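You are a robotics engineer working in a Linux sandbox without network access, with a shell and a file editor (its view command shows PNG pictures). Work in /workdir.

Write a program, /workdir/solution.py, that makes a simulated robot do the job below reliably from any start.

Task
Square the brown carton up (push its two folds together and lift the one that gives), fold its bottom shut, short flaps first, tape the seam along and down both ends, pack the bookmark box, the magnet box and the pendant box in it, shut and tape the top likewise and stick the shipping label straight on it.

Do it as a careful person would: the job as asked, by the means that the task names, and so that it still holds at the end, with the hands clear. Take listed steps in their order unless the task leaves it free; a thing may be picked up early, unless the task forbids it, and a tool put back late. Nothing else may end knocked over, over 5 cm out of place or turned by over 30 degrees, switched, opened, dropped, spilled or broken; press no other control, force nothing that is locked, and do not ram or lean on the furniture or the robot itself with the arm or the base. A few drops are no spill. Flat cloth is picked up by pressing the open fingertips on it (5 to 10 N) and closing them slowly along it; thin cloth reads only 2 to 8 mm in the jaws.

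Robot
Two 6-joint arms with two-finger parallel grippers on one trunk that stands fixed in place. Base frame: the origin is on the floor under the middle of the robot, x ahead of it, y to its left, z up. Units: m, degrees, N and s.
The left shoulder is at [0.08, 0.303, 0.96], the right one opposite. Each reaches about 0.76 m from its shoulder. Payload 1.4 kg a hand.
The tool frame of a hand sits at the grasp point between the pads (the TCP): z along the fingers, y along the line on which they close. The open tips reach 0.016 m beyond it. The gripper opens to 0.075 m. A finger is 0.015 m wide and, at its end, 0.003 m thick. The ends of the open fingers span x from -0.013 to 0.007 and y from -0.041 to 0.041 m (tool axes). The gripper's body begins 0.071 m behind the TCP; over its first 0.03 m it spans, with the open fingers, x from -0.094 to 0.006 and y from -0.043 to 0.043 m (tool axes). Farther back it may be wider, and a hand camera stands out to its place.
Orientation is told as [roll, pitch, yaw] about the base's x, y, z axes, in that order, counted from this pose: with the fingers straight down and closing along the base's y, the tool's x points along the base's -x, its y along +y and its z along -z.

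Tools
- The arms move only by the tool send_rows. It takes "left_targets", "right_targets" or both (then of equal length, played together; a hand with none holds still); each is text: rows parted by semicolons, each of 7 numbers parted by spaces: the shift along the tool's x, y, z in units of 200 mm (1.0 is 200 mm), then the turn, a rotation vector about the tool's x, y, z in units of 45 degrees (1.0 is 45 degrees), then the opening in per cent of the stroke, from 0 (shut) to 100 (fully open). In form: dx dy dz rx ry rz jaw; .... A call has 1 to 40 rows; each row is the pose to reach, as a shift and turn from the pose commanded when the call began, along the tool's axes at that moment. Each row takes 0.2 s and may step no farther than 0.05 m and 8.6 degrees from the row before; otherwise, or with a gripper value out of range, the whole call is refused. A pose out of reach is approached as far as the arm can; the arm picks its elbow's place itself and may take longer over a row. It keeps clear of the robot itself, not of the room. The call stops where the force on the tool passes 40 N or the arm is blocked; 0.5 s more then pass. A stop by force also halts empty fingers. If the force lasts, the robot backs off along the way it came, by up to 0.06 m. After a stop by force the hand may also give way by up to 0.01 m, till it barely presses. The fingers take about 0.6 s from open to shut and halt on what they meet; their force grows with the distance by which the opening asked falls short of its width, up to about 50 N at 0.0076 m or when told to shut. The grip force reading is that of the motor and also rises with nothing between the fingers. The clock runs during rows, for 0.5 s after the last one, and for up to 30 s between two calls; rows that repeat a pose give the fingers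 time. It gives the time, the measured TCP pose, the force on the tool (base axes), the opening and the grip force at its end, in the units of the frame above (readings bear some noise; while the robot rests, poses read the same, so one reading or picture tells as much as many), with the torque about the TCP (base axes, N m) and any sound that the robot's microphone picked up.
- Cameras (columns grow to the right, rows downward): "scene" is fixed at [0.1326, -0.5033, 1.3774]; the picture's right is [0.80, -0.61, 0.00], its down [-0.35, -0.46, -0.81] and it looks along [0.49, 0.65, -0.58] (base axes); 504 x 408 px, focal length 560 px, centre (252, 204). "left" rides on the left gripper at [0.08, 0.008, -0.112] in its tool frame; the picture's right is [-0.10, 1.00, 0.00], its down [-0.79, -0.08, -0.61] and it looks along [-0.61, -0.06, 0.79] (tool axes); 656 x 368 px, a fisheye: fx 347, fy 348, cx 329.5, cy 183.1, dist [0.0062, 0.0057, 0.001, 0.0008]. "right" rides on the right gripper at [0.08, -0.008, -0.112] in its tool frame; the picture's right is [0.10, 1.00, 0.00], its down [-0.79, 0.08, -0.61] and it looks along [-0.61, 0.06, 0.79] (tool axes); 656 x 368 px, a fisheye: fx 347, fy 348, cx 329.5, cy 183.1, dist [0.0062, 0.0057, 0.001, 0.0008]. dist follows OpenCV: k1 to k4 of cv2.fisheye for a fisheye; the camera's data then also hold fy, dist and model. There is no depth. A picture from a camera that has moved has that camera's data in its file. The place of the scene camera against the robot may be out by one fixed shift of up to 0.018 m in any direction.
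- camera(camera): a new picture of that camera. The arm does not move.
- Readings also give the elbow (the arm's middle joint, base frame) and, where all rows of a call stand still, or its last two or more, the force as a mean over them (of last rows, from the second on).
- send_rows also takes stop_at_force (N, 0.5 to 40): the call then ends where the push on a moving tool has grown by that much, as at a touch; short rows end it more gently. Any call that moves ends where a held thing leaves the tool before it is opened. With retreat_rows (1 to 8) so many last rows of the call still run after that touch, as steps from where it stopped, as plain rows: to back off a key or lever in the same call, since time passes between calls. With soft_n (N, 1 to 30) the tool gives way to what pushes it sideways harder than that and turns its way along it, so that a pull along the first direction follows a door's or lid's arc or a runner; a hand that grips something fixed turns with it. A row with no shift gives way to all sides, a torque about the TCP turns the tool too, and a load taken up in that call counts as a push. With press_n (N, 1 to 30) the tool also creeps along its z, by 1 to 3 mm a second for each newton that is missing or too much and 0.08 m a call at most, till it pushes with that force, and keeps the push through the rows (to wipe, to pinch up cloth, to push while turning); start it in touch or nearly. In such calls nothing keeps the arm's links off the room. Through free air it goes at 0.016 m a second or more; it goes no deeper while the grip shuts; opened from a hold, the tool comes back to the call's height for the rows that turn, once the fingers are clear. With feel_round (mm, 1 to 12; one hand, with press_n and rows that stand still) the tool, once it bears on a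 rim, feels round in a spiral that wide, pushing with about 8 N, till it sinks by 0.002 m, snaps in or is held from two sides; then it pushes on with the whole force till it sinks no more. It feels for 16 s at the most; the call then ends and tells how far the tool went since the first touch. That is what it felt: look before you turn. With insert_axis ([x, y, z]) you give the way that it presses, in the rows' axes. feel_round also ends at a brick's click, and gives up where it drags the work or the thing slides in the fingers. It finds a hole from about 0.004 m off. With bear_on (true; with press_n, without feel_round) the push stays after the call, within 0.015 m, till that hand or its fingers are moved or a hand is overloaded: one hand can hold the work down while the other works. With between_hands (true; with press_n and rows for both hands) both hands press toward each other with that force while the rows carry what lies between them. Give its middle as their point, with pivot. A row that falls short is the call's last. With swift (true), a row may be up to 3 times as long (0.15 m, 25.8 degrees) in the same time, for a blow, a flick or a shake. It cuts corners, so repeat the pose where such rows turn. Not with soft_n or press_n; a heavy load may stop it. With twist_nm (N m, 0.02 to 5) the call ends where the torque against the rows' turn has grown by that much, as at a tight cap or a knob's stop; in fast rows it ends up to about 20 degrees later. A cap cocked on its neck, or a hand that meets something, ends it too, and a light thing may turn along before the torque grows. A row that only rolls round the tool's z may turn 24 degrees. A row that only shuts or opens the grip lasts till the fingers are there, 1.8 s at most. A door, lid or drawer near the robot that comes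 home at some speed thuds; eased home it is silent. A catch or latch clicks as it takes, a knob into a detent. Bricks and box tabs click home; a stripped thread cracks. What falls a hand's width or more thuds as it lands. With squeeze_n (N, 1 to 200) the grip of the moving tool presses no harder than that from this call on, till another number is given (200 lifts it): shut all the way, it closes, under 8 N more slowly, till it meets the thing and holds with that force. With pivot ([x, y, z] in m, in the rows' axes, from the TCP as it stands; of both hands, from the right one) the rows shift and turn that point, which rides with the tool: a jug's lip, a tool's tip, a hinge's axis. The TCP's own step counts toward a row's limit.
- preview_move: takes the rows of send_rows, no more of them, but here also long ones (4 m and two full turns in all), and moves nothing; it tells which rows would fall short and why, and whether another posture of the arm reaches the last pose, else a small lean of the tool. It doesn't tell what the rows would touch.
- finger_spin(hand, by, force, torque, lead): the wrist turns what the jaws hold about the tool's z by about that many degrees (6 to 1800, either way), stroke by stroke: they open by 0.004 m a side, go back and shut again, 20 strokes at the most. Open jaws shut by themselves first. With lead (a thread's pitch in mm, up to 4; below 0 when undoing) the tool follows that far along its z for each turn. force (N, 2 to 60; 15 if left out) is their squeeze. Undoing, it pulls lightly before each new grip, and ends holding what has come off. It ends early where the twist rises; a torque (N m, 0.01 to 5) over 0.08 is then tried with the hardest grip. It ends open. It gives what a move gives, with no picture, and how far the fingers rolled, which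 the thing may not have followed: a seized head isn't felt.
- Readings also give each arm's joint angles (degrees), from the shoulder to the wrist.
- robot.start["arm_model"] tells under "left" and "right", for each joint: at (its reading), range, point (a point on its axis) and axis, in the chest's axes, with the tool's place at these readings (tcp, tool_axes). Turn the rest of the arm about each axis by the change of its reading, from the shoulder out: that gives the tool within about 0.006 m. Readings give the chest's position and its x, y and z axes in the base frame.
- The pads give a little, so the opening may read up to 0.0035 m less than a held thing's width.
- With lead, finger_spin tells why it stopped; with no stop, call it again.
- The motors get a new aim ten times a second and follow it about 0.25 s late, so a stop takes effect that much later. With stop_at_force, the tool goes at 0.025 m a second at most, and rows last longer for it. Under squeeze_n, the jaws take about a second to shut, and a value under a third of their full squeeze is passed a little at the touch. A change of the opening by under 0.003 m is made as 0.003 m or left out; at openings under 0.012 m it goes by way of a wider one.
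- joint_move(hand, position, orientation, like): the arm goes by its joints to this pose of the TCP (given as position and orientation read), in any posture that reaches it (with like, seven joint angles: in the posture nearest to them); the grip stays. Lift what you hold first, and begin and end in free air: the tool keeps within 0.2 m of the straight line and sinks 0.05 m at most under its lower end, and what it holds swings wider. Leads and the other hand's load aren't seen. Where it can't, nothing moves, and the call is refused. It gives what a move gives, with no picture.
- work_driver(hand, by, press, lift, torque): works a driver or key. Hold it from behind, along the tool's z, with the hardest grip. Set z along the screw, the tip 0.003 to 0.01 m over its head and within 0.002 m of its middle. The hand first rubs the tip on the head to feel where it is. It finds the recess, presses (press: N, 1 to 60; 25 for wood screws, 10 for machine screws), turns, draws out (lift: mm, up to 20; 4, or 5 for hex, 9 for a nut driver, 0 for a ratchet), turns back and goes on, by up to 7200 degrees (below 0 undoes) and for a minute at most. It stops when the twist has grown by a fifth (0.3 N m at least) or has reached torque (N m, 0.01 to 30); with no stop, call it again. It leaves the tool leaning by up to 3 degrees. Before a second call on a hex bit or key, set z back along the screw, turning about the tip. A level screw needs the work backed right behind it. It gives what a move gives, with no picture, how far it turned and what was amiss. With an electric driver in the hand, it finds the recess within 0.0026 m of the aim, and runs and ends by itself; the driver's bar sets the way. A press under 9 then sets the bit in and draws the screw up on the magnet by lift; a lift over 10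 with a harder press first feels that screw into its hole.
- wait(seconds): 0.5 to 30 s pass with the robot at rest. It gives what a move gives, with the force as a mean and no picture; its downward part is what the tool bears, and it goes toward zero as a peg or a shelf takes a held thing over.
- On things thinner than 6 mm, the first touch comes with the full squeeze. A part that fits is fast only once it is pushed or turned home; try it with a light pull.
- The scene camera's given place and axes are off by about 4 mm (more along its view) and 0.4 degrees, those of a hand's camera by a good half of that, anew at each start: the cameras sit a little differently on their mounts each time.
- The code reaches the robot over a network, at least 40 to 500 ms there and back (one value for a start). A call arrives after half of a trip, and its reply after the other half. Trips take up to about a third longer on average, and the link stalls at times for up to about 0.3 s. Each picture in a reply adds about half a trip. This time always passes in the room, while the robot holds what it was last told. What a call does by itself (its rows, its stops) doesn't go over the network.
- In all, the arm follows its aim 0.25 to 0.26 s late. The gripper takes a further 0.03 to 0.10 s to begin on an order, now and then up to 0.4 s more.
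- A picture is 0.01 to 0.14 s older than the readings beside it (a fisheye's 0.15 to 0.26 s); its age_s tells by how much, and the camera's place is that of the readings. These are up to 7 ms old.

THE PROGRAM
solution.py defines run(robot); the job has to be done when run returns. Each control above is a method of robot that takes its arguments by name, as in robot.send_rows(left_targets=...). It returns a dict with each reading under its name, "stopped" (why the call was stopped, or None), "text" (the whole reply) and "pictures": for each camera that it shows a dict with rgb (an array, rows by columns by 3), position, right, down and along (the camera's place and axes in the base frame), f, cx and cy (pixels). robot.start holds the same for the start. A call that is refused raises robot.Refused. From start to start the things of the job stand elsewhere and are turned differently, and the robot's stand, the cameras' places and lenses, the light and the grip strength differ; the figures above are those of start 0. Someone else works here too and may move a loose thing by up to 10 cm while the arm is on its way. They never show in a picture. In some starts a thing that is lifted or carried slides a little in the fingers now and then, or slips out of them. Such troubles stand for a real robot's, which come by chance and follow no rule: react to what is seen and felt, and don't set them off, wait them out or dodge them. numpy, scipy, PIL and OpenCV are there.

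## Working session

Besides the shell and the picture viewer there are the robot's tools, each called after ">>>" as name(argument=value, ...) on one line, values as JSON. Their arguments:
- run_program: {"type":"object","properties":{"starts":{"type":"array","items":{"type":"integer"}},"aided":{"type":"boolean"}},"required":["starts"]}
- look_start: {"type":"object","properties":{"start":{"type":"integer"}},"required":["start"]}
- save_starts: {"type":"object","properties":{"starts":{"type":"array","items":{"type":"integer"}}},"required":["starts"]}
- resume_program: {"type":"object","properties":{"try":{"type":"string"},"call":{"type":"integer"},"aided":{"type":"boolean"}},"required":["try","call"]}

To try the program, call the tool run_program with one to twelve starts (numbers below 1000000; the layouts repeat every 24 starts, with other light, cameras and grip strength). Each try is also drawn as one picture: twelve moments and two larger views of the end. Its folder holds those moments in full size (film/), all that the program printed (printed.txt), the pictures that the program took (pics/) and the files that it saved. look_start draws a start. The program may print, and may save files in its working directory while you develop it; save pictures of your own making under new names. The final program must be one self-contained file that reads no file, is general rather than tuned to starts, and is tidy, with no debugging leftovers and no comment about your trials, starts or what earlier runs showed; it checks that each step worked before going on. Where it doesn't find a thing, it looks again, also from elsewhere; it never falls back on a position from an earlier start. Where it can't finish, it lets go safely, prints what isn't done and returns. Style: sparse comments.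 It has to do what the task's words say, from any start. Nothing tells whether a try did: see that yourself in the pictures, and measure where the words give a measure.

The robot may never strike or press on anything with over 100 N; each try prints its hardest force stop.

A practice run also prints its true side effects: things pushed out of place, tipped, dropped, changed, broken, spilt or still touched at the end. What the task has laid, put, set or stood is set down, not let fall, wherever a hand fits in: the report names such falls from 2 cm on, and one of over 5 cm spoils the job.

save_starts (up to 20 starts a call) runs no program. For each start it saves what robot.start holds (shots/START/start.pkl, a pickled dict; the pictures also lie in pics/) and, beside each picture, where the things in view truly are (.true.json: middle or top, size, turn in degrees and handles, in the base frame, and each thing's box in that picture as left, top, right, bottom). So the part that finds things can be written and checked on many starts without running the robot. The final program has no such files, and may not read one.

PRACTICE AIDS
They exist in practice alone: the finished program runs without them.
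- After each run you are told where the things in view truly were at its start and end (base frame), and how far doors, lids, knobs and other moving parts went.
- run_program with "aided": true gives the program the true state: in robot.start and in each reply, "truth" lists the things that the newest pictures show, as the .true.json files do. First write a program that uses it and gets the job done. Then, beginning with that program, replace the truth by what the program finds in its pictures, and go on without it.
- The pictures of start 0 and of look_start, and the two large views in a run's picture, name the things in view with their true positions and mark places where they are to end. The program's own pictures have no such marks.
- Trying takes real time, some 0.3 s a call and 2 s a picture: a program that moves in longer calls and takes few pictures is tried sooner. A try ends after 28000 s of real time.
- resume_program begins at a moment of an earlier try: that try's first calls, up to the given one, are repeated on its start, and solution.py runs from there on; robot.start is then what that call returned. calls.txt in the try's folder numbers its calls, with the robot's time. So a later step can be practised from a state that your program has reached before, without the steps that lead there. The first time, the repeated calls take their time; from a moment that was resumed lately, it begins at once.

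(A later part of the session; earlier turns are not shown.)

```bash
cd /workdir && wc -l src/*.py && ls
```

```text
   118 src/a_base.py
    90 src/b_arm.py
    84 src/c_cam.py
   140 src/d_rig.py
   112 src/e_space.py
   138 src/f_fit.py
   235 src/g_things.py
    97 src/h_calib.py
   199 src/i_poses.py
   255 src/j_place.py
   238 src/k_boxes.py
   209 src/l_gun.py
   514 src/m_job.py
  2429 total
__pycache__
build.py
crop.py
dev.py
dry.out
dry.py
e1.py
e2.py
e3.py
e4.py
e5.py
e6.py
e7.py
e8.py
e9.py
ed.py
go.sh
jx.py
layouts.pkl
lg.sh
marks.pkl
mont.py
olddev.py
pics
rl.py
runs
sh.sh
shots
sl.sh
solution.py
src
src_ctx10
src_ctx11
src_ctx12
src_ctx13
src_ctx14
src_ctx7
src_ctx9
start0
t1.py
t10.py
t11.py
t12.py
t13.py
t14.py
t15.py
t16.py
t17.py
t18.py
t19.py
t2.py
t20.py
t21.py
t22.py
t23.py
t3.py
t30.py
t31.py
t32.py
t33.py
t34.py
t35.py
t36.py
t37.py
t38.py
t39.py
t4.py
t40.py
t41.py
t42.py
t43.py
t44.py
t45.py
t46.py
t47.py
t48.py
t49.py
t5.py
t50.py
t51.py
t52.py
t53.py
t54.py
t55.py
t56.py
t57.py
t58.py
t59.py
t5b.py
t6.py
t60.py
t61.py
t62.py
t63.py
t64.py
t65.py
t66.py
t67.py
t68.py
t69.py
t7.py
t70.py
t71.py
t72.py
t73.py
t73b.py
t74.py
t8.py
t9.py
tx.py
v
```

```bash
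cd /workdir && cat src/i_poses.py
```

```text
# ---------------------------------------------------------------- hand poses
# A carton frame lies on the table; its x runs along the seam to the robot's right, its y away from the robot.

TIP = vec(-0.003, 0, 0.016)
FOLD_TILT = {"left": 30, "right": 24}
FOLD_CORNER = {"left": 0.0028, "right": 0.0023}
FLOOR = 0.011


def up(T, height):
    return shifted(T, EZ * height)


def tip_at(point, R, spot=TIP):
    return pose(point - R @ spot, R)


def inward(C, hand):
    return -MIRROR[hand] * C[:3, 0]


def end_axes(C, hand, tilt, pitch, skew=0.0):
    """Shut fingers at the hand's end of the carton, tilted away from it and pitched toward the robot."""
    upright = aim(inward(C, hand) * sin(tilt) - EZ * cos(tilt), -C[:3, 1])
    return rot(EZ, -MIRROR[hand] * skew) @ rot(C[:3, 0], pitch) @ upright


def at_fold(C, hand, along, height, extra_tilt=0.0):
    R = end_axes(C, hand, FOLD_TILT[hand] + extra_tilt, 20, 12)
    corner = (0.007, 0.003 * np.sign(R[:, 1] @ inward(C, hand)), 0.016)
    return tip_at(apply(C, (along, 0, height + FOLD_CORNER[hand])), R, corner)


def fold_at(angle):
    """Where the right fold stands, along and over the flat carton, with the end walls at this angle."""
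    return 0.11 + 0.15 * cos(angle), 0.15 * (sin(angle) - sin(2))


def before_fold(C, hand, height, angle=2):
    along, raised = (FOLD_A - 0.011, 0) if hand == "left" else vec(0.016, 0) + fold_at(angle)
    return at_fold(C, hand, along, raised + height)


def on_flat(hand, along, across, pitch):
    """The shut fingers on top of the flat carton, in its frame."""
    return tip_at((along, across, np.interp(along, (FOLD_A, 0.04), (0.0068, 0.0122)) + 0.002), end_axes(np.eye(4), hand, 35, pitch))


def leaving_fold(C):
    return [at_fold(C, "left", along, height, 5) for along, height in ((-0.135, 0.04), (-0.17, 0.1), (-0.26, 0.16))]


def on_ridge(C, angle, force):
    """The right fingers on the raised fold while the end walls stand at this angle."""
    point = apply(C, (0.1145 + 0.15 * cos(angle), 0, 0.007 + 0.15 * sin(angle)))
    slant = max(0, 115 - angle)
    push = -(EZ * cos(slant) + C[:3, 0] * sin(slant)) * force
    return pushing("right", tip_at(point, end_axes(C, "right", -40, 28), (-0.003, 0, 0.003)), (push, point))


def on_end(C, hand, across, height, pitch, force=0.0, off=0.0, weight=0.0):
    """One fingertip on an end wall; two of them make a hinge."""
    R, n = end_axes(C, hand, 37, pitch, 3), inward(C, hand)
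    point = apply(C, (0, across, height)) - n * (HALF_L + off)
    T = tip_at(point, R, TIP + (0, 0.003 * np.sign(R[:, 1] @ n), 0))
    return pushing(hand, T, (n * force + EZ * weight / 2, point))


def racking(E, hand, shear, force=0.0, off=0.0):
    """A fingertip beside the middle of an end wall of the standing tube, whose long walls run askew by this angle."""
    s = MIRROR[hand]
    T = on_end(E @ pose(s * 0.11 * vec(cos(shear) - 1, sin(shear), 0)), hand, s * 0.035, 0.115, 22, off=off)
    point = apply(T, TIP)
    return pushing(hand, T, (unit((E[:3, 3] - point) * (1, 1, 0)) * force, point))


FINGER_RIDGES = np.vstack([chain((x, s * 0.003, 0.016), (back, s * 0.0143, -0.025), 21) - TIP
                           for x, back in ((0.006, 0.008), (-0.012, -0.05)) for s in (-1, 1)])


def on_flap(hand, hinge, inside, angle, radius, R, force=0.0, off=0.0):
    """The fingers against the outside of a flap that has turned inward by this angle."""
    outside, outward = EZ * sin(angle) - inside * cos(angle), inside * sin(angle) + EZ * cos(angle)
    ridges = FINGER_RIDGES @ R.T
    deepest = (ridges[ridges @ outward < 0.075 - radius] @ outside).min()
    point = hinge + outward * radius + outside * (0.0035 + off)
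    return pushing(hand, tip_at(point - outside * deepest, R), (-outside * force, point))


def on_short_flap(C, hand, deck, angle, force=0.0, off=0.0):
    n = inward(C, hand)
    R = end_axes(C, hand, np.interp(angle, (0, 60, 110, 140), (30, 25, 14, 3)), 20)
    return on_flap(hand, apply(C, (0, -0.012, deck - 0.0065)) - n * 0.11, n, angle, 0.057, R, force, off)


def on_long_flap(C, hand, deck, angle, force=0.0, off=0.0):
    """The left hand pushes the near flap, the right hand hooks the far one."""
    s = MIRROR[hand]
    R = end_axes(C, hand, 36, np.interp(angle, (0, 70), (33, 20)))
    hinge = apply(C, (s * np.interp(angle, (30, 80), (0, 0.012)), s * 0.075, deck - 0.0022))
    return on_flap(hand, hinge, -s * C[:3, 1], angle, 0.057, R, force, off)


def astride(C, height, force=0.0, along=-0.07):
    """The open left fingers on both long flaps."""
    point = apply(C, (along, 0, height))
    return pushing("left", tip_at(point, aim(C[:3, 0] - EZ, -C[:3, 0]), (0.007, 0, 0.016)), (-EZ * force, point))


def steadying(C, height, style, force=0.0):
    """The shut left fingers on the top, out of the gun's way."""
    along, across, bearing, slope, roll = style
    ahead, point = C[:3, 0] * cos(bearing) - C[:3, 1] * sin(bearing), apply(C, (along, across, height))
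    R = aim(ahead * cos(slope) - EZ * sin(slope), -ahead) @ rot(EZ, roll)
    return pushing("left", tip_at(point, R), (-EZ * force, point))


# The gun's frame lies on the table under it. It is turned with one grasp and worked with the other.
GUN_WEIGHT, GUN_MASS, ROLLER = 4.7, vec(0.025, -0.005, 0.026), vec(0.1415, -0.0505, 0.029)
TURNING = pose((-0.058, -0.018, 0.024), aim(EX * sin(25) - EZ * cos(25), -EX))
WORKING = pose((-0.046, -0.018, 0.024), aim(-EZ, EX))
GUN_GRASPS = [TURNING, WORKING] + [pose((-0.058, -0.018, 0.024), aim(EX * sin(a) - EZ * cos(a), -EX)) for a in (0, 40)]
GUN_BALLS = np.vstack([chain((-0.145, -0.018, 0.029, 0.017), (-0.02, -0.018, 0.029, 0.017), 6),
                       [(0.037 + 0.03 * cos(a), 0.0075 + 0.03 * sin(a), 0.029, 0.029) for a in range(0, 360, 45)],
                       [(0.095, -0.035, 0.029, 0.029), (*ROLLER, 0.024)]])


def bearing_gun(G, grasp, *loads):
    return pushing("right", G @ grasp, (EZ * GUN_WEIGHT, apply(G, GUN_MASS)), *loads)


def rolling(C, along, height, lean):
    """The gun with its roller's axle at this place over the seam, its handle leaning to the left."""
    u = C[:3, 0]
    x, y = u * sin(lean) - EZ * cos(lean), u * cos(lean) + EZ * sin(lean)
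    return tip_at(apply(C, (along, 0, height)), np.column_stack([x, y, np.cross(x, y)]), ROLLER)


def taping(C, along, height, lean, force=0.0, bearing=90.0, turn=0.0):
    """The right hand's pose for it; bearing tells from where the roller presses: 0 right, 90 above, 180 left."""
    G = turned(rolling(C, along, height, lean), apply(C, (along, 0, 0)), EZ, turn)
    return bearing_gun(G, WORKING, (-(C[:3, 0] * cos(bearing) + EZ * sin(bearing)) * force, apply(G, ROLLER)))


def box_balls(name):
    size = BOXES[name][1]
    r = size[2] / 2
    xs, ys = [np.linspace(-1, 1, math.ceil(s / r / 2) + 1) * (s / 2 - 0.7 * r) for s in size[:2]]
    return np.array([(x, y, r, r) for x in xs for y in ys])


def box_grasp(name, turn, lean, offset=0.0):
    """The hand in a box's frame; it leans toward its camera's side and grips that much off the middle."""
    tips = 0.008 if name == "bookmark" else 0.012
    height = tips + 0.016 * cos(lean) + max(0.008 * sin(lean), -0.013 * sin(lean))
    return flat_pose(0, 0, turn, 0) @ pose((offset, 0, height), aim(-EZ * cos(lean) - EX * sin(lean), EX))


def pressing(point, bearing, tilt, side):
    """Shut fingers with the long edge of their tip on a level face."""
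    ahead = vec(cos(bearing), sin(bearing), 0)
    return tip_at(point, aim(ahead * sin(tilt) - EZ * cos(tilt), side * np.cross(EZ, ahead)))


PACKING_OFFSET = 0.016
# Across the carton, the level set on, and the hand's tilt toward the robot, which lifts the wrist over the far flap.
SEATS = {"bookmark": (0.041, FLOOR, 18), "magnet": (-0.023, FLOOR, 0), "pendant": (-0.016, FLOOR + 0.032, 0)}


def packing_way(C, name, lean):
    """Poses of the right hand from above the flaps down to the box's seat; the heel goes in before the camera."""
    across, floor, tilt = SEATS[name]
    held = box_grasp(name, 0, lean, PACKING_OFFSET)
    reach = BOXES[name][1] / 2
    height = floor + held[2, 3] * cos(tilt) + 0.6 * reach[1] * sin(tilt) + 0.4 * reach[0] * abs(sin(lean + 7))
    height = max(height, 0.047 - 0.1 * sin(tilt))
    keys = ((0.03, 0.005, 0.235, 18), (0.03, 0.003, 0.17, 8), (0.03, 0, 0.115, tilt / 2), (0.014, across * 0.8, 0.09, tilt),
            (0.014, across, max(0.072, height + 0.008), tilt), (PACKING_OFFSET, across, height, tilt))
    return [C @ pose((a, b, z), rot(EX, t) @ box_grasp(name, 0, -7)[:3, :3]) for a, b, z, t in keys]


LABEL_PLACE, LABEL_JAW = vec(0, -0.029, SHUT.height), 0.036


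def label_axes(twist, pitch, roll=0.0):
    return rot(EZ, twist) @ aim(EX * cos(pitch) - EZ * sin(pitch), -EY) @ rot(EZ, roll)


def peeling(label, twist, pitch, roll):
    """The left hand's poses: before the label's free end, on it, and on the way out and up."""
    keys = ((0.047, 0.012), (0.03, 0), (0, 0), (0.032, 0.005), (0.06, 0.052), (0.06, 0.124))
    return [label @ tip_at((0.015 - LABEL_HALF[0] - out, 0, FEEDER_TOP + height),
                           label_axes(twist, pitch, roll * (0.3 + out / 0.08)), (0, 0, 0.016)) for out, height in keys]


def laying(C, twist):
    """Its poses as it lays the label on the near flap, and as it leaves."""
    keys = ((-0.045, 0.11), (-0.043, 0.067), (-0.05, 0.042), (-0.057, 0.015), (-0.09, 0.022), (-0.14, 0.07))
    return [C @ pose(LABEL_PLACE + (along, 0, height), label_axes(twist, 20)) for along, height in keys]
```

```bash
cd /workdir && grep -n "^def \|^class " src/m_job.py && sed -n '/^def label_grasp/,$p' src/m_job.py
```

```text
3:def both(function):
7:class Job(Gun):
502:def run(robot):
```

```bash
cd /workdir && cat src/m_job.py | sed -n 1,260p
```

```text
# ---------------------------------------------------------------- the carton

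def both(function):
    return {h: function(h) for h in HANDS}


class Job(Gun):
    def choose_station(self):
        """The carton's place for folding, taping and packing."""
        fixed = self.blocks("carton", "gun", *BOXES)
        body = np.array([(x, y, 0.02, 0.001) for x in np.linspace(-HALF_L, HALF_L, 7) for y in np.linspace(-HALF_W, HALF_W, 5)])
        boxes = [lying(T, BOXES[name][1]) for name, T in self.boxes.items()]

        def score(C):
            deck, there = UPTURNED.height, placed(C, body)
            rooms = [room(h, on_short_flap(C, h, deck, 160, 4), on_long_flap(C, h, deck, 0, off=0.015)) for h in HANDS]
            rooms += [room("left", astride(C, deck + 0.08)), room("right", *packing_way(C, "bookmark", -7))]
            gun = placed(rolling(C, -0.126, 0.05, 80), GUN_BALLS)
            need = min(min(rooms) * 0.002, self.on_table(there), beside(there, fixed) - 0.02, beside(gun, fixed), 0.02)
            return need + 0.3 * min(beside(there, boxes) - 0.03, 0) - 0.02 * norm(C[:2, 3] - (0.43, -0.13))

        spots = [flat_pose(x, y, yaw) for x in np.arange(0.42, 0.5, 0.01) for y in np.arange(-0.16, -0.065, 0.01) for yaw in (-89, -85)]
        self.station, value = first_good(spots, score, 1)
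        if value < -0.03:
            raise Failed("there is no place to work on the carton")

    def plan_sliding(self):
        """A pose of the flat carton in which both hands get at its folds, and their poses for sliding it there."""
        C, fixed = self.carton, self.blocks("carton", "gun", *BOXES)

        def score(F):
            return min(self.slack(h, [before_fold(F, h, z) for z in (0.008, 0.05)], fixed) for h in HANDS)

        def press_for(hand, places):
            options = [on_flat(hand, along, across, pitch) for pitch in (8, 16) for across in (-0.03, -0.07) for along in places]
            return first_good(options, lambda press: self.slack(hand, [blend(C, F, s) @ press for s in (0, 0.5, 1)], fixed), 0.015)[0]

        if score(C) > 0.008:
            return C, {}
        F = first_good([blend(C, self.station @ pose((-0.03, 0.02, 0)), s) for s in (0.25, 0.4, 0.55, 0.7, 0.85, 1)], score, 0.02)[0]
        return F, {"left": press_for("left", (-0.04, 0.0)), "right": press_for("right", (0.19, 0.15))}

    def plan_squaring(self, C):
        """Choose where the raised carton is bent over; returns the room that the squaring takes."""
        fixed, ahead = self.blocks("carton", "gun", *BOXES), self.station @ pose((0, 0.036, 0))
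        leaning = np.array([(x, y, z, 0.005) for x, z in ((-0.2, 0.09), (-0.11, 0.01), (0, 0.01)) for y in (-0.12, 0, 0.12)])

        def score(D):
            right = [at_fold(D, "right", *fold_at(86))] + [on_ridge(D, a, 6) for a in (88, 134)]
            return min(self.slack("right", right, fixed), self.slack("left", leaving_fold(D), fixed), beside(placed(D, leaning), fixed),
                       *[self.slack(h, [on_end(D, h, -0.036, HALF_W, 25, off=0.025)], BODY) for h in HANDS])

        within = sorted((C @ pose((s, 0, 0)) for s in np.arange(0.05, 0.111, 0.02)), key=lambda D: gap(D, ahead)[0])
        D = self.bending = first_good([blend(D, ahead, s) for s in (0, 0.25, 0.5, 0.75, 1) for D in within], score, 0.012)[0]
        tube = D @ pose((0, -0.036, 0))
        return ([Block(blend(C, D, s), (HALF_L, FLAP_END - 0.005, 0.1)) for s in (0.5, 1)] + [Block(D, (0.13, 0.11, 0.1))]
                + [footprint(C, h, before_fold(C, h, 0.008)) for h in HANDS]
                + [Block(blend(tube, self.station, s), (HALF_L + 0.012, HALF_W + 0.015, 0.1)) for s in (0, 0.25, 0.5, 0.75)])

    def make_room(self):
        for _ in range(4):
            self.choose_station()
            C, (F, presses) = self.carton, self.plan_sliding()
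            keep_out = self.plan_squaring(F) + [Block(self.station, (HALF_L + 0.02, HALF_W + 0.025, 0.1))]
            for way in [blend(C, F, s) for s in (0.5, 1) if presses]:
                keep_out += [Block(way @ pose(FLAT_BULK[0]), FLAT_BULK[1])] + [footprint(way, h, way @ presses[h]) for h in HANDS]
            self.rest("left")
            if self.gun_home is None:
                self.locate_gun(self.gun @ TURNING)
                self.gun_home = self.gun
            self.gun_turned = self.gun_spot(keep_out)
            self.turn_gun(self.gun_turned)
            self.clear_table(keep_out)
            if self.find_flat_again() < 0.02:
                if not presses:
                    return
                self.drag(self.carton, F, presses, 6)
                self.carton = F
                self.find_flat_again()
                print("   slid", gap(C, F), gap(self.carton, F))  # DEBUG
        raise Failed("the flat carton does not come to lie within reach")

    def find_flat_again(self):
        before, found = self.carton, []
        self.bulk, self.form, self.shear = FLAT_BULK, None, 88.0
        for h in HANDS:
            if apart(self.partner(h), arm_balls(h, at_fold(before, h, 0.075, 0.2), 0)) < 0.05:
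                self.rest(other(h))
            near = at_fold(self.carton, h, 0.075 + 0.15 * MIRROR[h], 0.12)
            found.append(self.seek(lambda views: find_flat(views[-1:]), "flat carton", h, apply(self.carton, FLAT_BULK[0]),
                                   distances=(0.28, 0.36), near=near))
        self.carton = blend(*found, 0.5)
        return gap(before, self.carton)[0]

    def feel_table(self, poses):
        """How far above or below these poses each hand meets the table: as measured, and as commanded."""
        rig, found = self.rig, {}
        rig.move(speed=0.06, **{h: up(T, 0.012) for h, T in poses.items()})
        rig.move(speed=0.02, hold=1, **{h: up(T, 0.008) for h, T in poses.items()})
        first = both(lambda h: (rig.at[h][2, 3] - rig.cmd[h][2, 3], rig.force(h)[2]))
        for height in np.arange(0.007, -0.018, -0.0012):
            todo = [h for h in poses if h not in found]
            if not todo:
                return found
            rig.move(hold=1, **{h: up(poses[h], height) for h in todo})
            for h in todo:
                lag, force = np.subtract((rig.at[h][2, 3] - rig.cmd[h][2, 3], rig.force(h)[2]), first[h])
                if lag > 0.0012 and force > 2 or force > 7:
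                    found[h] = (rig.at[h][2, 3] - poses[h][2, 3], height)
        raise Failed("the table is not felt")

    def raise_fold(self, hardest, rise):
        """Push the folds together and lift the right one till the end walls stand; tells whether it gave."""
        rig, C, D, flat = self.rig, self.carton, self.bending, self.form is None
        first = 2 if flat else 90 - self.shear
        for h in HANDS:
            self.travel(h, before_fold(C, h, 0.05, first), jaw=0.0)
        seen = find_flat([rig.look("scene")]) if flat else None
        if seen is not None and gap(seen, C)[0] > 0.025:
            return False
        felt = self.feel_table({h: before_fold(C, h, 0, first) for h in HANDS[:1 + flat]})
        print("   felt", felt, None if seen is None else gap(seen, C))  # DEBUG
        C = C @ pose((-0.011, 0, 0))
        level = {"left": felt["left"][1] + 0.001, "right": felt["right"][0] + 0.0063 + rise if flat else 0.0}
        crease = level["right"]

        def at_folds(F, angle, lifted=0.0, slack=0.0):
            along, height = fold_at(angle)
            return {"left": at_fold(F, "left", FOLD_A, level["left"] + lifted, lifted * 400),
                    "right": at_fold(F, "right", along + slack, level["right"] + height)}

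        def clamp(*stages, speed=0.03):
            paths = both(lambda h: [])
            for angle, force, *rest in stages:
                F, lifted = rest or (C, 0)
                along, height = fold_at(angle)
                push, poses = unit(F[:3, 0] * (along + 0.11) + EZ * height) * force, at_folds(F, angle, lifted)
                for h, load in (("left", push * (1, 1, 0)), ("right", -push)):
                    paths[h].append(pushing(h, poses[h], (load, apply(poses[h], (0.007, 0, 0.016)))))
            stop = rig.move(speed=speed, hold=2, **paths)
            st(rig, str(stages[-1][:2])); rig.look("scene"); print("      ", angles())  # DEBUG
            return stop, norm(apply(rig.at["left"], TIP) - apply(rig.at["right"], TIP))

        for slack in (0.025, 0.023):
            rig.move(speed=0.03, hold=1, **at_folds(C, first, slack=slack))
            level["right"] = crease - (rig.at["right"][2, 3] - rig.cmd["right"][2, 3])
        clamp((first, 0))
        if flat:
            stop, span = clamp((2, 7))
            for force in np.linspace(8, hardest, 5):
                stop = stop or clamp((8, force))[0]
            if not stop:
                stop, shorter = clamp((14, 17), (20, 12), (30, 9), (35, 7), speed=0.05)
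            if stop or shorter > span - 0.008:
                clamp((8, 6), (2, 3), speed=0.05)
                rig.move(**both(lambda h: [before_fold(self.carton, h, z) for z in (0.01, 0.05)]))
                self.set_carton(self.carton, TUBE)
                return False
        clamp(*[stage for stage in ((40, 6), (50, 5), (60, 4), (70, 3), (80, 3), (86, 3)) if stage[0] > first], speed=0.06)
        clamp((86, 1.5, C, 0.012))
        clamp(*[(86, 2.5, blend(C, D, s), 0.012) for s in (0.25, 0.5, 0.75, 1)], speed=0.05)
        rig.move(right=[on_ridge(D, 88, 4), on_ridge(D, 97, 6)], speed=0.04, hold=2)
        rig.move(left=leaving_fold(D))
        self.set_carton(D, TUBE)
        return True

    def bend_over(self, seconds):
        """Bend the walls' creases well past square, so that they spring back to it."""
        rig, C = self.rig, self.carton
        rig.move(right=[on_ridge(C, a, 6) for a in (105, 115, 125, 134)], speed=0.05)
        rig.wait(seconds)
        rig.move(right=[on_ridge(C, a, 3) for a in (125, 115, 105)] + [on_ridge(C, 95, 0), up(on_ridge(C, 92, 0), 0.04)], speed=0.05)

    def square(self):
        for hardest, rise in ((26, 0), (26, 0.0015), (22, -0.001), (26, 0.0025), (28, 0), (26, 0.001)):
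            if self.raise_fold(hardest, rise):
                self.bend_over(20)
            if self.form is TUBE:
                self.measure("right", "left")
                if self.shear < 12:
                    return
            if self.shear > 78 and self.find_flat_again() > 0.02:
                self.make_room()
        raise Failed("the carton does not square up")

    def hinge(self, keys, force, weight):
        """Take the carton between two fingertips and lead them through keys of (frame, across, height, pitch)."""
        def eased(key):
            options = [(*key[:3], key[3] + more) for more in sorted(range(-20, 25, 4), key=abs)]
            key, value = first_good(options, lambda k: min(self.slack(h, [on_end(k[0], h, *k[1:], off=0.025)], BODY) for h in HANDS), 0.008)
            if value < 0:
                raise Failed("the carton stands out of reach")
            return key

        keys = [eased(key) for key in keys]
        rig, first, last = self.rig, keys[0], keys[-1]
        print("   pitches", [k[3] for k in keys])  # DEBUG
        for h in HANDS:
            self.travel(h, on_end(first[0], h, *first[1:], off=0.025), jaw=0.0)
        rig.move(speed=0.04, hold=2, **both(lambda h: [on_end(first[0], h, *first[1:], off=0.002), on_end(first[0], h, *first[1:], force)]))
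        if len(keys) > 6: rig.move(speed=0.06, hold=2, **both(lambda h: [on_end(key[0], h, *key[1:], force, 0, weight) for key in keys[1:5]])); rig.look("scene"); report(self); keys = keys[4:]  # DEBUG
        stop = rig.move(speed=0.06, hold=2, **both(lambda h: [on_end(key[0], h, *key[1:], force, 0, weight) for key in keys[1:-1]]))
        rig.move(speed=0.03, hold=1, **both(lambda h: on_end(last[0], h, *last[1:], force / 3)))
        rig.move(speed=0.05, **both(lambda h: [on_end(last[0], h, *last[1:], off=off) for off in (0.003, 0.03)]))
        return stop

    def stand_up(self):
        """Lift the tube off-centre, so that it swings bottom up, and set it on its top flaps."""
        keys = ((0, HALF_W, 30), (0, 0.13, 30), (0.1, 0.17, 30), (0.3, 0.195, 28), (0.5, 0.2, 25), (1, 0.19, 20), (1, 0.174, 20), (1, 0.168, 20))
        for force in (7, 6, 8, 5):
            # The right fingertip grips a little higher, so that the squeeze works against the creases' spring.
            start, end = self.carton @ pose((0.0027, -0.036, 0), rot(EY, -2)), self.station @ flat_pose(0, 0, 2, 0)
            self.hinge([(blend(start, end, s), 0, height, pitch) for s, height, pitch in keys], force, 1.2)
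            self.recognise(TALL, TUBE)
            if self.form is TALL:
                return self.settle()
            self.measure(*HANDS)
        raise Failed("the carton does not stand up")

    def rack(self):
        """Squeeze the standing tube back into square."""
        shear = self.shear
        E = self.carton @ flat_pose(0, 0, -shear / 2, 0)
        for h in HANDS:
            self.travel(h, racking(E, h, shear, off=0.025), jaw=0.0)
        for keys in (((shear, 0), (shear, 2), (0, 4)), ((0, 0), (0, 0, 0.03))):
            self.rig.move(speed=0.03, hold=4, **both(lambda h: [racking(E, h, *key) for key in keys]))
            st(self.rig, "racked"); self.rig.look("scene"); report(self)  # DEBUG
        self.carton = E

    def astray(self):
        off = gap(self.carton, self.station)
        return off[0] > 0.02 or off[1] > 6

    def settle(self):
        """Measure the carton, and bring it back into square and to its station if need be."""
        for _ in range(6):
            found = self.measure(*HANDS)
            if self.form is TALL and self.shear > 11:
                self.rack()
                continue
            if not self.astray():
                return found
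            height, lift = (0.085, 0.0) if self.form in (OPEN, SHUT, AJAR[SHUT]) else (0.16, 0.01)
            keys = ((self.carton, 0), (self.carton, lift), (self.station, lift), (self.station, 0), (self.station, 0))
            self.hinge([(C, 0, height + z, 20) for C, z in keys], 7, 1.2 if lift else 0)
            self.carton = self.station
        raise Failed("the carton does not stay in its place")

    def fold_short_flaps(self, deck, seconds):
        """Both together, far past level, so that they spring back to it."""
        rig, C = self.rig, self.carton
        for h in HANDS:
            self.travel(h, on_short_flap(C, h, deck, 0, off=0.025), jaw=0.0)
        rig.move(speed=0.05, **both(lambda h: on_short_flap(C, h, deck, 0, off=0.003)))
        way = [(a, 1.5) for a in range(15, 121, 15)] + [(135, 3), (150, 4), (160, 4)]
        rig.move(speed=0.04, hold=1, **both(lambda h: [on_short_flap(C, h, deck, *key) for key in way]))
        rig.wait(seconds)
        st(rig, "short"); rig.look("scene"); print("      ", angles())  # DEBUG
        rig.move(speed=0.05, **both(lambda h: [on_short_flap(C, h, deck, a) for a in range(150, 40, -15)]
```

```bash
cd /workdir && cat src/m_job.py | sed -n 260,520p
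```

```text
        rig.move(speed=0.05, **both(lambda h: [on_short_flap(C, h, deck, a) for a in range(150, 40, -15)]
                                    + [up(on_short_flap(C, h, deck, 45, off=0.02), 0.04)]))

    def fold_long_flaps(self, deck, drift):
        """Both together, following the carton's drift toward the robot; returns the angle up to which the fingers had them."""
        rig, C = self.rig, self.carton

        def at(hand, angle, force=0.0):
            return on_long_flap(C @ pose((0, -drift * angle / 90, 0)), hand, deck, angle, force)

        for h in ("right", "left"):
            self.travel(h, up(on_long_flap(C, h, deck, 0, off=0.015), 0.035), jaw=0.0)
        rig.move(speed=0.05, **both(lambda h: [on_long_flap(C, h, deck, 0, off=off) for off in (0.015, 0.002)]))
        marks = np.arange(-10, 105, 1.0)
        tips = [np.array([apply(at(h, a), TIP) for a in marks]) for h in HANDS]
        angle, peak, forces = 0.0, 0.0, vec(3, 3)
        for _ in range(26):
            goal = min(angle + (9 if 20 < angle < 50 else 12), 93)
            if rig.move(speed=0.05, hold=1, **{h: at(h, goal, force) for h, force in zip(HANDS, forces)}):
                break
            each = marks[[np.linalg.norm(way - apply(rig.at[h], TIP), axis=1).argmin() for h, way in zip(HANDS, tips)]]
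            rig.look("scene"); print(f"     goal {goal:.0f} F {forces.round(1)}", each, angles())  # DEBUG
            peak, lags = max(peak, forces.mean()), goal - each - 3
            forces = np.clip(forces + 0.2 * lags + 0.12 * lags.mean(), 2, 11)
            if forces.mean() < peak / 2 - 0.5 or angle > 55 and forces[1] > forces[0] + 2:
                angle = min(angle, 70)
                break
            angle = each.min()
            if angle > 84:
                break
        if angle > 78:
            rig.wait(8)
        back = [a for a in (75, 60, 45, 30, 15) if 35 < a < angle] + [min(angle, 35)]
        rig.move(speed=0.06, **both(lambda h: [at(h, a) for a in back] + [up(on_long_flap(C, h, deck, back[-1], off=0.015), 0.04)]))
        return angle

    def shut(self, form, angle=0.0):
        """Fold the flaps of one face; the short ones are passed over once the long ones stand at an angle."""
        for seconds, drift in ((20, 0.003), (30, 0.008), (30, 0.004), (30, 0.011), (30, 0.0)):
            if angle < 20:
                self.fold_short_flaps(form.height, seconds)
            last = self.fold_long_flaps(form.height, drift)
            angle = max(angle, last)
            self.set_carton(self.carton, AJAR[form])
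            if last <= 78:
                self.bulk = ((0, 0, form.half[2] + 0.037), form.half + (0, 0, 0.037))
            self.measure(*HANDS)
            if last > 78 and not self.astray():
                return
            self.settle()
        raise Failed("the flaps do not fold down")

    def tape_lies(self, found, hand, line, side, need):
        """Whether tape covers a line on the carton; looks more closely if the pictures at hand don't show it."""
        if any(tape_share(view, C, *line) > need for view, C in found):
            return True
        points, views = apply(self.carton, chain(*line[:2], 6)), []
        for _ in range(2):
            views += self.view_from(hand, points.mean(0), (0.24, 0.32), (55, 90) if side[2] else (25, 50),
                                    avoid=views, show=points, side=side)
            if views and tape_share(views[-1], self.carton, *line) > need:
                return True
        return False

    def tails_lie(self, found):
        return all(self.tape_lies([(view, C)], view.name, tail_line(self.form, view.name), -inward(C, view.name), 0.6)
                   for view, C in found)

    def seam_lies(self, found, deck):
        return self.tape_lies(found, "right", seam_line(deck), EZ, 0.85)

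    def seal(self, form):
        for attempt in range(4):
            if attempt or self.form is not form:
                self.tape(form)
            if self.form is form or self.seam_lies(self.settle(), form.height):
                self.set_carton(self.carton, form)
                found = self.settle()
                if self.seam_lies(found, form.height) and self.tails_lie(found):
                    return
            elif attempt % 2:
                self.shut(form, 45)
        raise Failed("the tape does not stay on the seam")

    def turn_over(self):
        """Lift the carton off-centre twice: it swings onto its far side, and from there onto its bottom."""
        S = self.station
        for _ in range(5):
            C = self.carton
            if self.form is UPTURNED:
                self.hinge([(C, -0.055, 0.115, 25), (C, -0.05, 0.145, 25), (C, -0.04, 0.175, 25), (C, -0.03, 0.192, 25),
                            (S, 0.022, 0.192, 25), (S, 0.03, 0.17, 25), (S, 0.0255, 0.14, 25), (S, 0.0255, 0.129, 25)], 5, 1.2)
            else:
                self.hinge([(C, -0.009, 0.0725, 32), (C, -0.009, 0.1, 32), (C, -0.005, 0.125, 32), (C, 0, 0.145, 30),
                            (S, -0.012, 0.145, 18), (S, -0.006, 0.105, 18), (S, -0.006, 0.093, 18)], 5, 1.2)
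            self.recognise(UPTURNED, LYING, OPEN)
            if self.form is OPEN:
                return self.settle()
            self.measure(*HANDS)
        raise Failed("the carton does not turn over")

    def recognise(self, *forms):
        """Tell from its outline and its tape which way up the carton stands near its station."""
        half = np.max([form.half for form in forms], 0) + (0.012, 0.03, 0.005)

        def guess(form):
            merit, fits = 0, [find_carton(view, form, near) for view in views]
            for view, (C, _, share) in zip(views, fits):
                lines = [tail_line(form, view.name)] if form in TAILS else []
                merit += share + sum(tape_marks(view, C, *line) @ (2, -1) / 15 for line in lines)
            print("   merit", round(merit, 2))  # DEBUG
            return merit, blend(fits[0][0], fits[1][0], 0.5), form

        found = self.station
        for _ in range(2):
            self.carton = near = found
            self.form, self.bulk = forms[0], ((0, 0, half[2]), half)
            views = [self.view_carton(h, lambda views: views[-1]) for h in ("right", "left")]
            _, found, form = highest(map(guess, forms))
            if gap(near, found)[0] < 0.04:
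                break
        self.set_carton(found, form)
        report(self)  # DEBUG

    def label_grasp(self, C):
        """How the left hand can peel the label off and lay it on a carton at C, and with how much room."""
        blocks = self.blocks("label", "carton") + [Block(up(C, SHUT.half[2]), SHUT.half + 0.003)]

        def score(grasp):
            return min(self.slack("left", peeling(self.label, *grasp), blocks, LABEL_JAW), room("left", *laying(C, grasp[0])) * 0.002)

        return first_good([(twist, pitch, roll) for twist in (0, -12, 12, -20, 20, -26, 26, -32, 32, -38) for roll in (0, -8, 8)
                           for pitch in (30, 38)], score, 0.01)

    def take_label(self):
        """Peel the label off its feeder; returns the poses for laying it."""
        rig = self.rig
        for _ in range(5):
            old = self.label
            self.label = self.seek(lambda views: find_label(views, old[:3, 3]), "label", "left", apply(old, (0, 0, FEEDER_TOP)),
                                   distances=(0.2, 0.26), near=up(peeling(old, *self.label_grasp(self.carton)[0])[2], 0.06))
            grasp, value = self.label_grasp(self.carton)
            if gap(old, self.label)[0] > 0.025 or value < -0.004:
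                continue
            self.travel("left", peeling(self.label, *grasp)[0], jaw=LABEL_JAW)
            close = fit_label([self.snapshot("left")], self.label)
            print("   label", grasp, value, None if close is None else (inv(self.label) @ close)[:3, 3])  # DEBUG
            if close is None or gap(close, self.label)[0] > 0.02:
                continue
            way = peeling(close, *grasp)
            rig.move(left=way[1:3], speed=0.04, hold=2)
            rig.play({"left": [(way[2], 0.0)] * 7}, squeeze_n=200)
            st(rig, "shut", ["left"]); self.snapshot("left")  # DEBUG
            rig.move(left=way[3:], speed=0.04)
            if fit_label([self.snapshot("left")], close, (12, 8, 5, 3)) is None:
                return laying(self.carton, grasp[0])
        raise Failed("the label cannot be taken")

    def lay_label(self):
        rig, C, way = self.rig, self.carton, self.take_label()

        def dab(along, across, height, force=0.0):
            point = apply(C, LABEL_PLACE + (along, across, height))
            return pushing("right", tip_at(point, end_axes(C, "right", 25, 8)), (-EZ * force, point))

        self.travel("right", dab(0.14, 0, 0.07), jaw=0.0)
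        self.load["left"] = np.array([(x, 0, z, 0.025) for x in (-0.02, 0.02) for z in (0.03, 0.07, 0.1)])
        self.travel("left", way[0])
        self.load["left"] = None
        rig.move(left=way[1:4], speed=0.03, hold=2)
        rig.move(right=[dab(0.03, 0, 0.025), dab(0.03, 0, 0.003), dab(0.03, 0, 0, 5)], speed=0.05, hold=2)
        rig.release("left", 0.008)
        rig.move(left=way[4:], speed=0.04)
        self.rest("left")
        dabs = [dab(0.03, 0, 0.01)]
        for along, across in ((0, 0), (-0.04, 0.02), (-0.04, -0.02), (0, -0.02), (0.042, -0.02), (0.042, 0.02), (0, 0.02)):
            dabs += [dab(along, across, 0.008), dab(along, across, 0, 6), dab(along, across, 0, 6), dab(along, across, 0.008)]
        rig.move(right=dabs + [dab(0.08, 0, 0.06)], speed=0.05)

    def stick_label(self):
        for _ in range(3):
            places = [self.carton] + [self.station @ flat_pose(0, 0, turn, 0) for turn in (0, 10, -10, 18, -18)]
            place = first_good(places, lambda C: self.label_grasp(C)[1], 0.01)[0]
            if place is not self.carton:
                self.station = place
                self.settle()
            self.rest("right")
            self.measure("left")
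            self.lay_label()
            middle, views = apply(self.carton, LABEL_PLACE), []
            for _ in range(2):
                views += self.view_from("right", middle, elevations=(65, 90), avoid=views)
                if views and white_at(views[-1], middle):
                    return
        raise Failed("the label does not stay on the carton")

    def recover(self):
        """Find the thing that has slipped from the fingers."""
        hand, name = self.carried[:2]
        below = self.rig.at[hand][:3, 3] * (1, 1, 0) + EZ * TABLE
        self.load[hand], self.carried = None, None
        self.back_off()
        self.rest(other(hand))
        if name == "gun":
            self.gun = self.hunt(find_gun, "tape gun", below)
        elif not (self.form is OPEN and self.lies_inside(name)):
            self.boxes[name] = self.hunt(lambda views: find_box(views, name), name + " box", below)

    def attempt(self, step):
        for _ in range(4):
            try:
                return step()
            except Slipped:
                print("  SLIPPED", self.carried and self.carried[1], self.rig.at["right"][:3, 3])  # DEBUG
                self.recover()
        raise Failed("things keep slipping from the fingers")

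    def let_go(self):
        self.back_off()
        if self.carried and self.carried[1] == "gun":
            self.put_gun(self.carried[2])
        elif self.carried:
            self.set_down(*self.carried)
        self.rest("right", "left")

    def steps(self):
        yield "finding the things", self.survey
        yield "making room", self.make_room
        yield "squaring the carton up", self.square
        yield "standing it bottom up", self.stand_up
        yield "shutting its bottom", lambda: self.shut(UPTURNED)
        yield "taping its bottom", lambda: self.seal(UPTURNED)
        yield "turning it over", self.turn_over
        for name in BOXES:
            yield f"packing the {name} box", lambda name=name: self.pack(name)
        yield "shutting its top", lambda: (self.settle(), self.shut(SHUT))
        yield "taping its top", lambda: self.seal(SHUT)
        yield "putting the tape gun back", lambda: self.turn_gun(self.gun_home)
        yield "sticking the label on", self.stick_label
        yield "clearing the hands", lambda: self.rest("right", "left")


def run(robot):
    job = Job(robot)
    steps = list(job.steps())
    try:
        while steps:
            job.attempt(steps[0][1])
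            steps.pop(0)
    except Exception as reason:
        print(f"Stopped: {reason}. Not done: {', '.join(name for name, _ in steps)}.")
        try:
            job.let_go()
        except Exception as reason:
            print(f"The hands are not clear: {reason}.")
```

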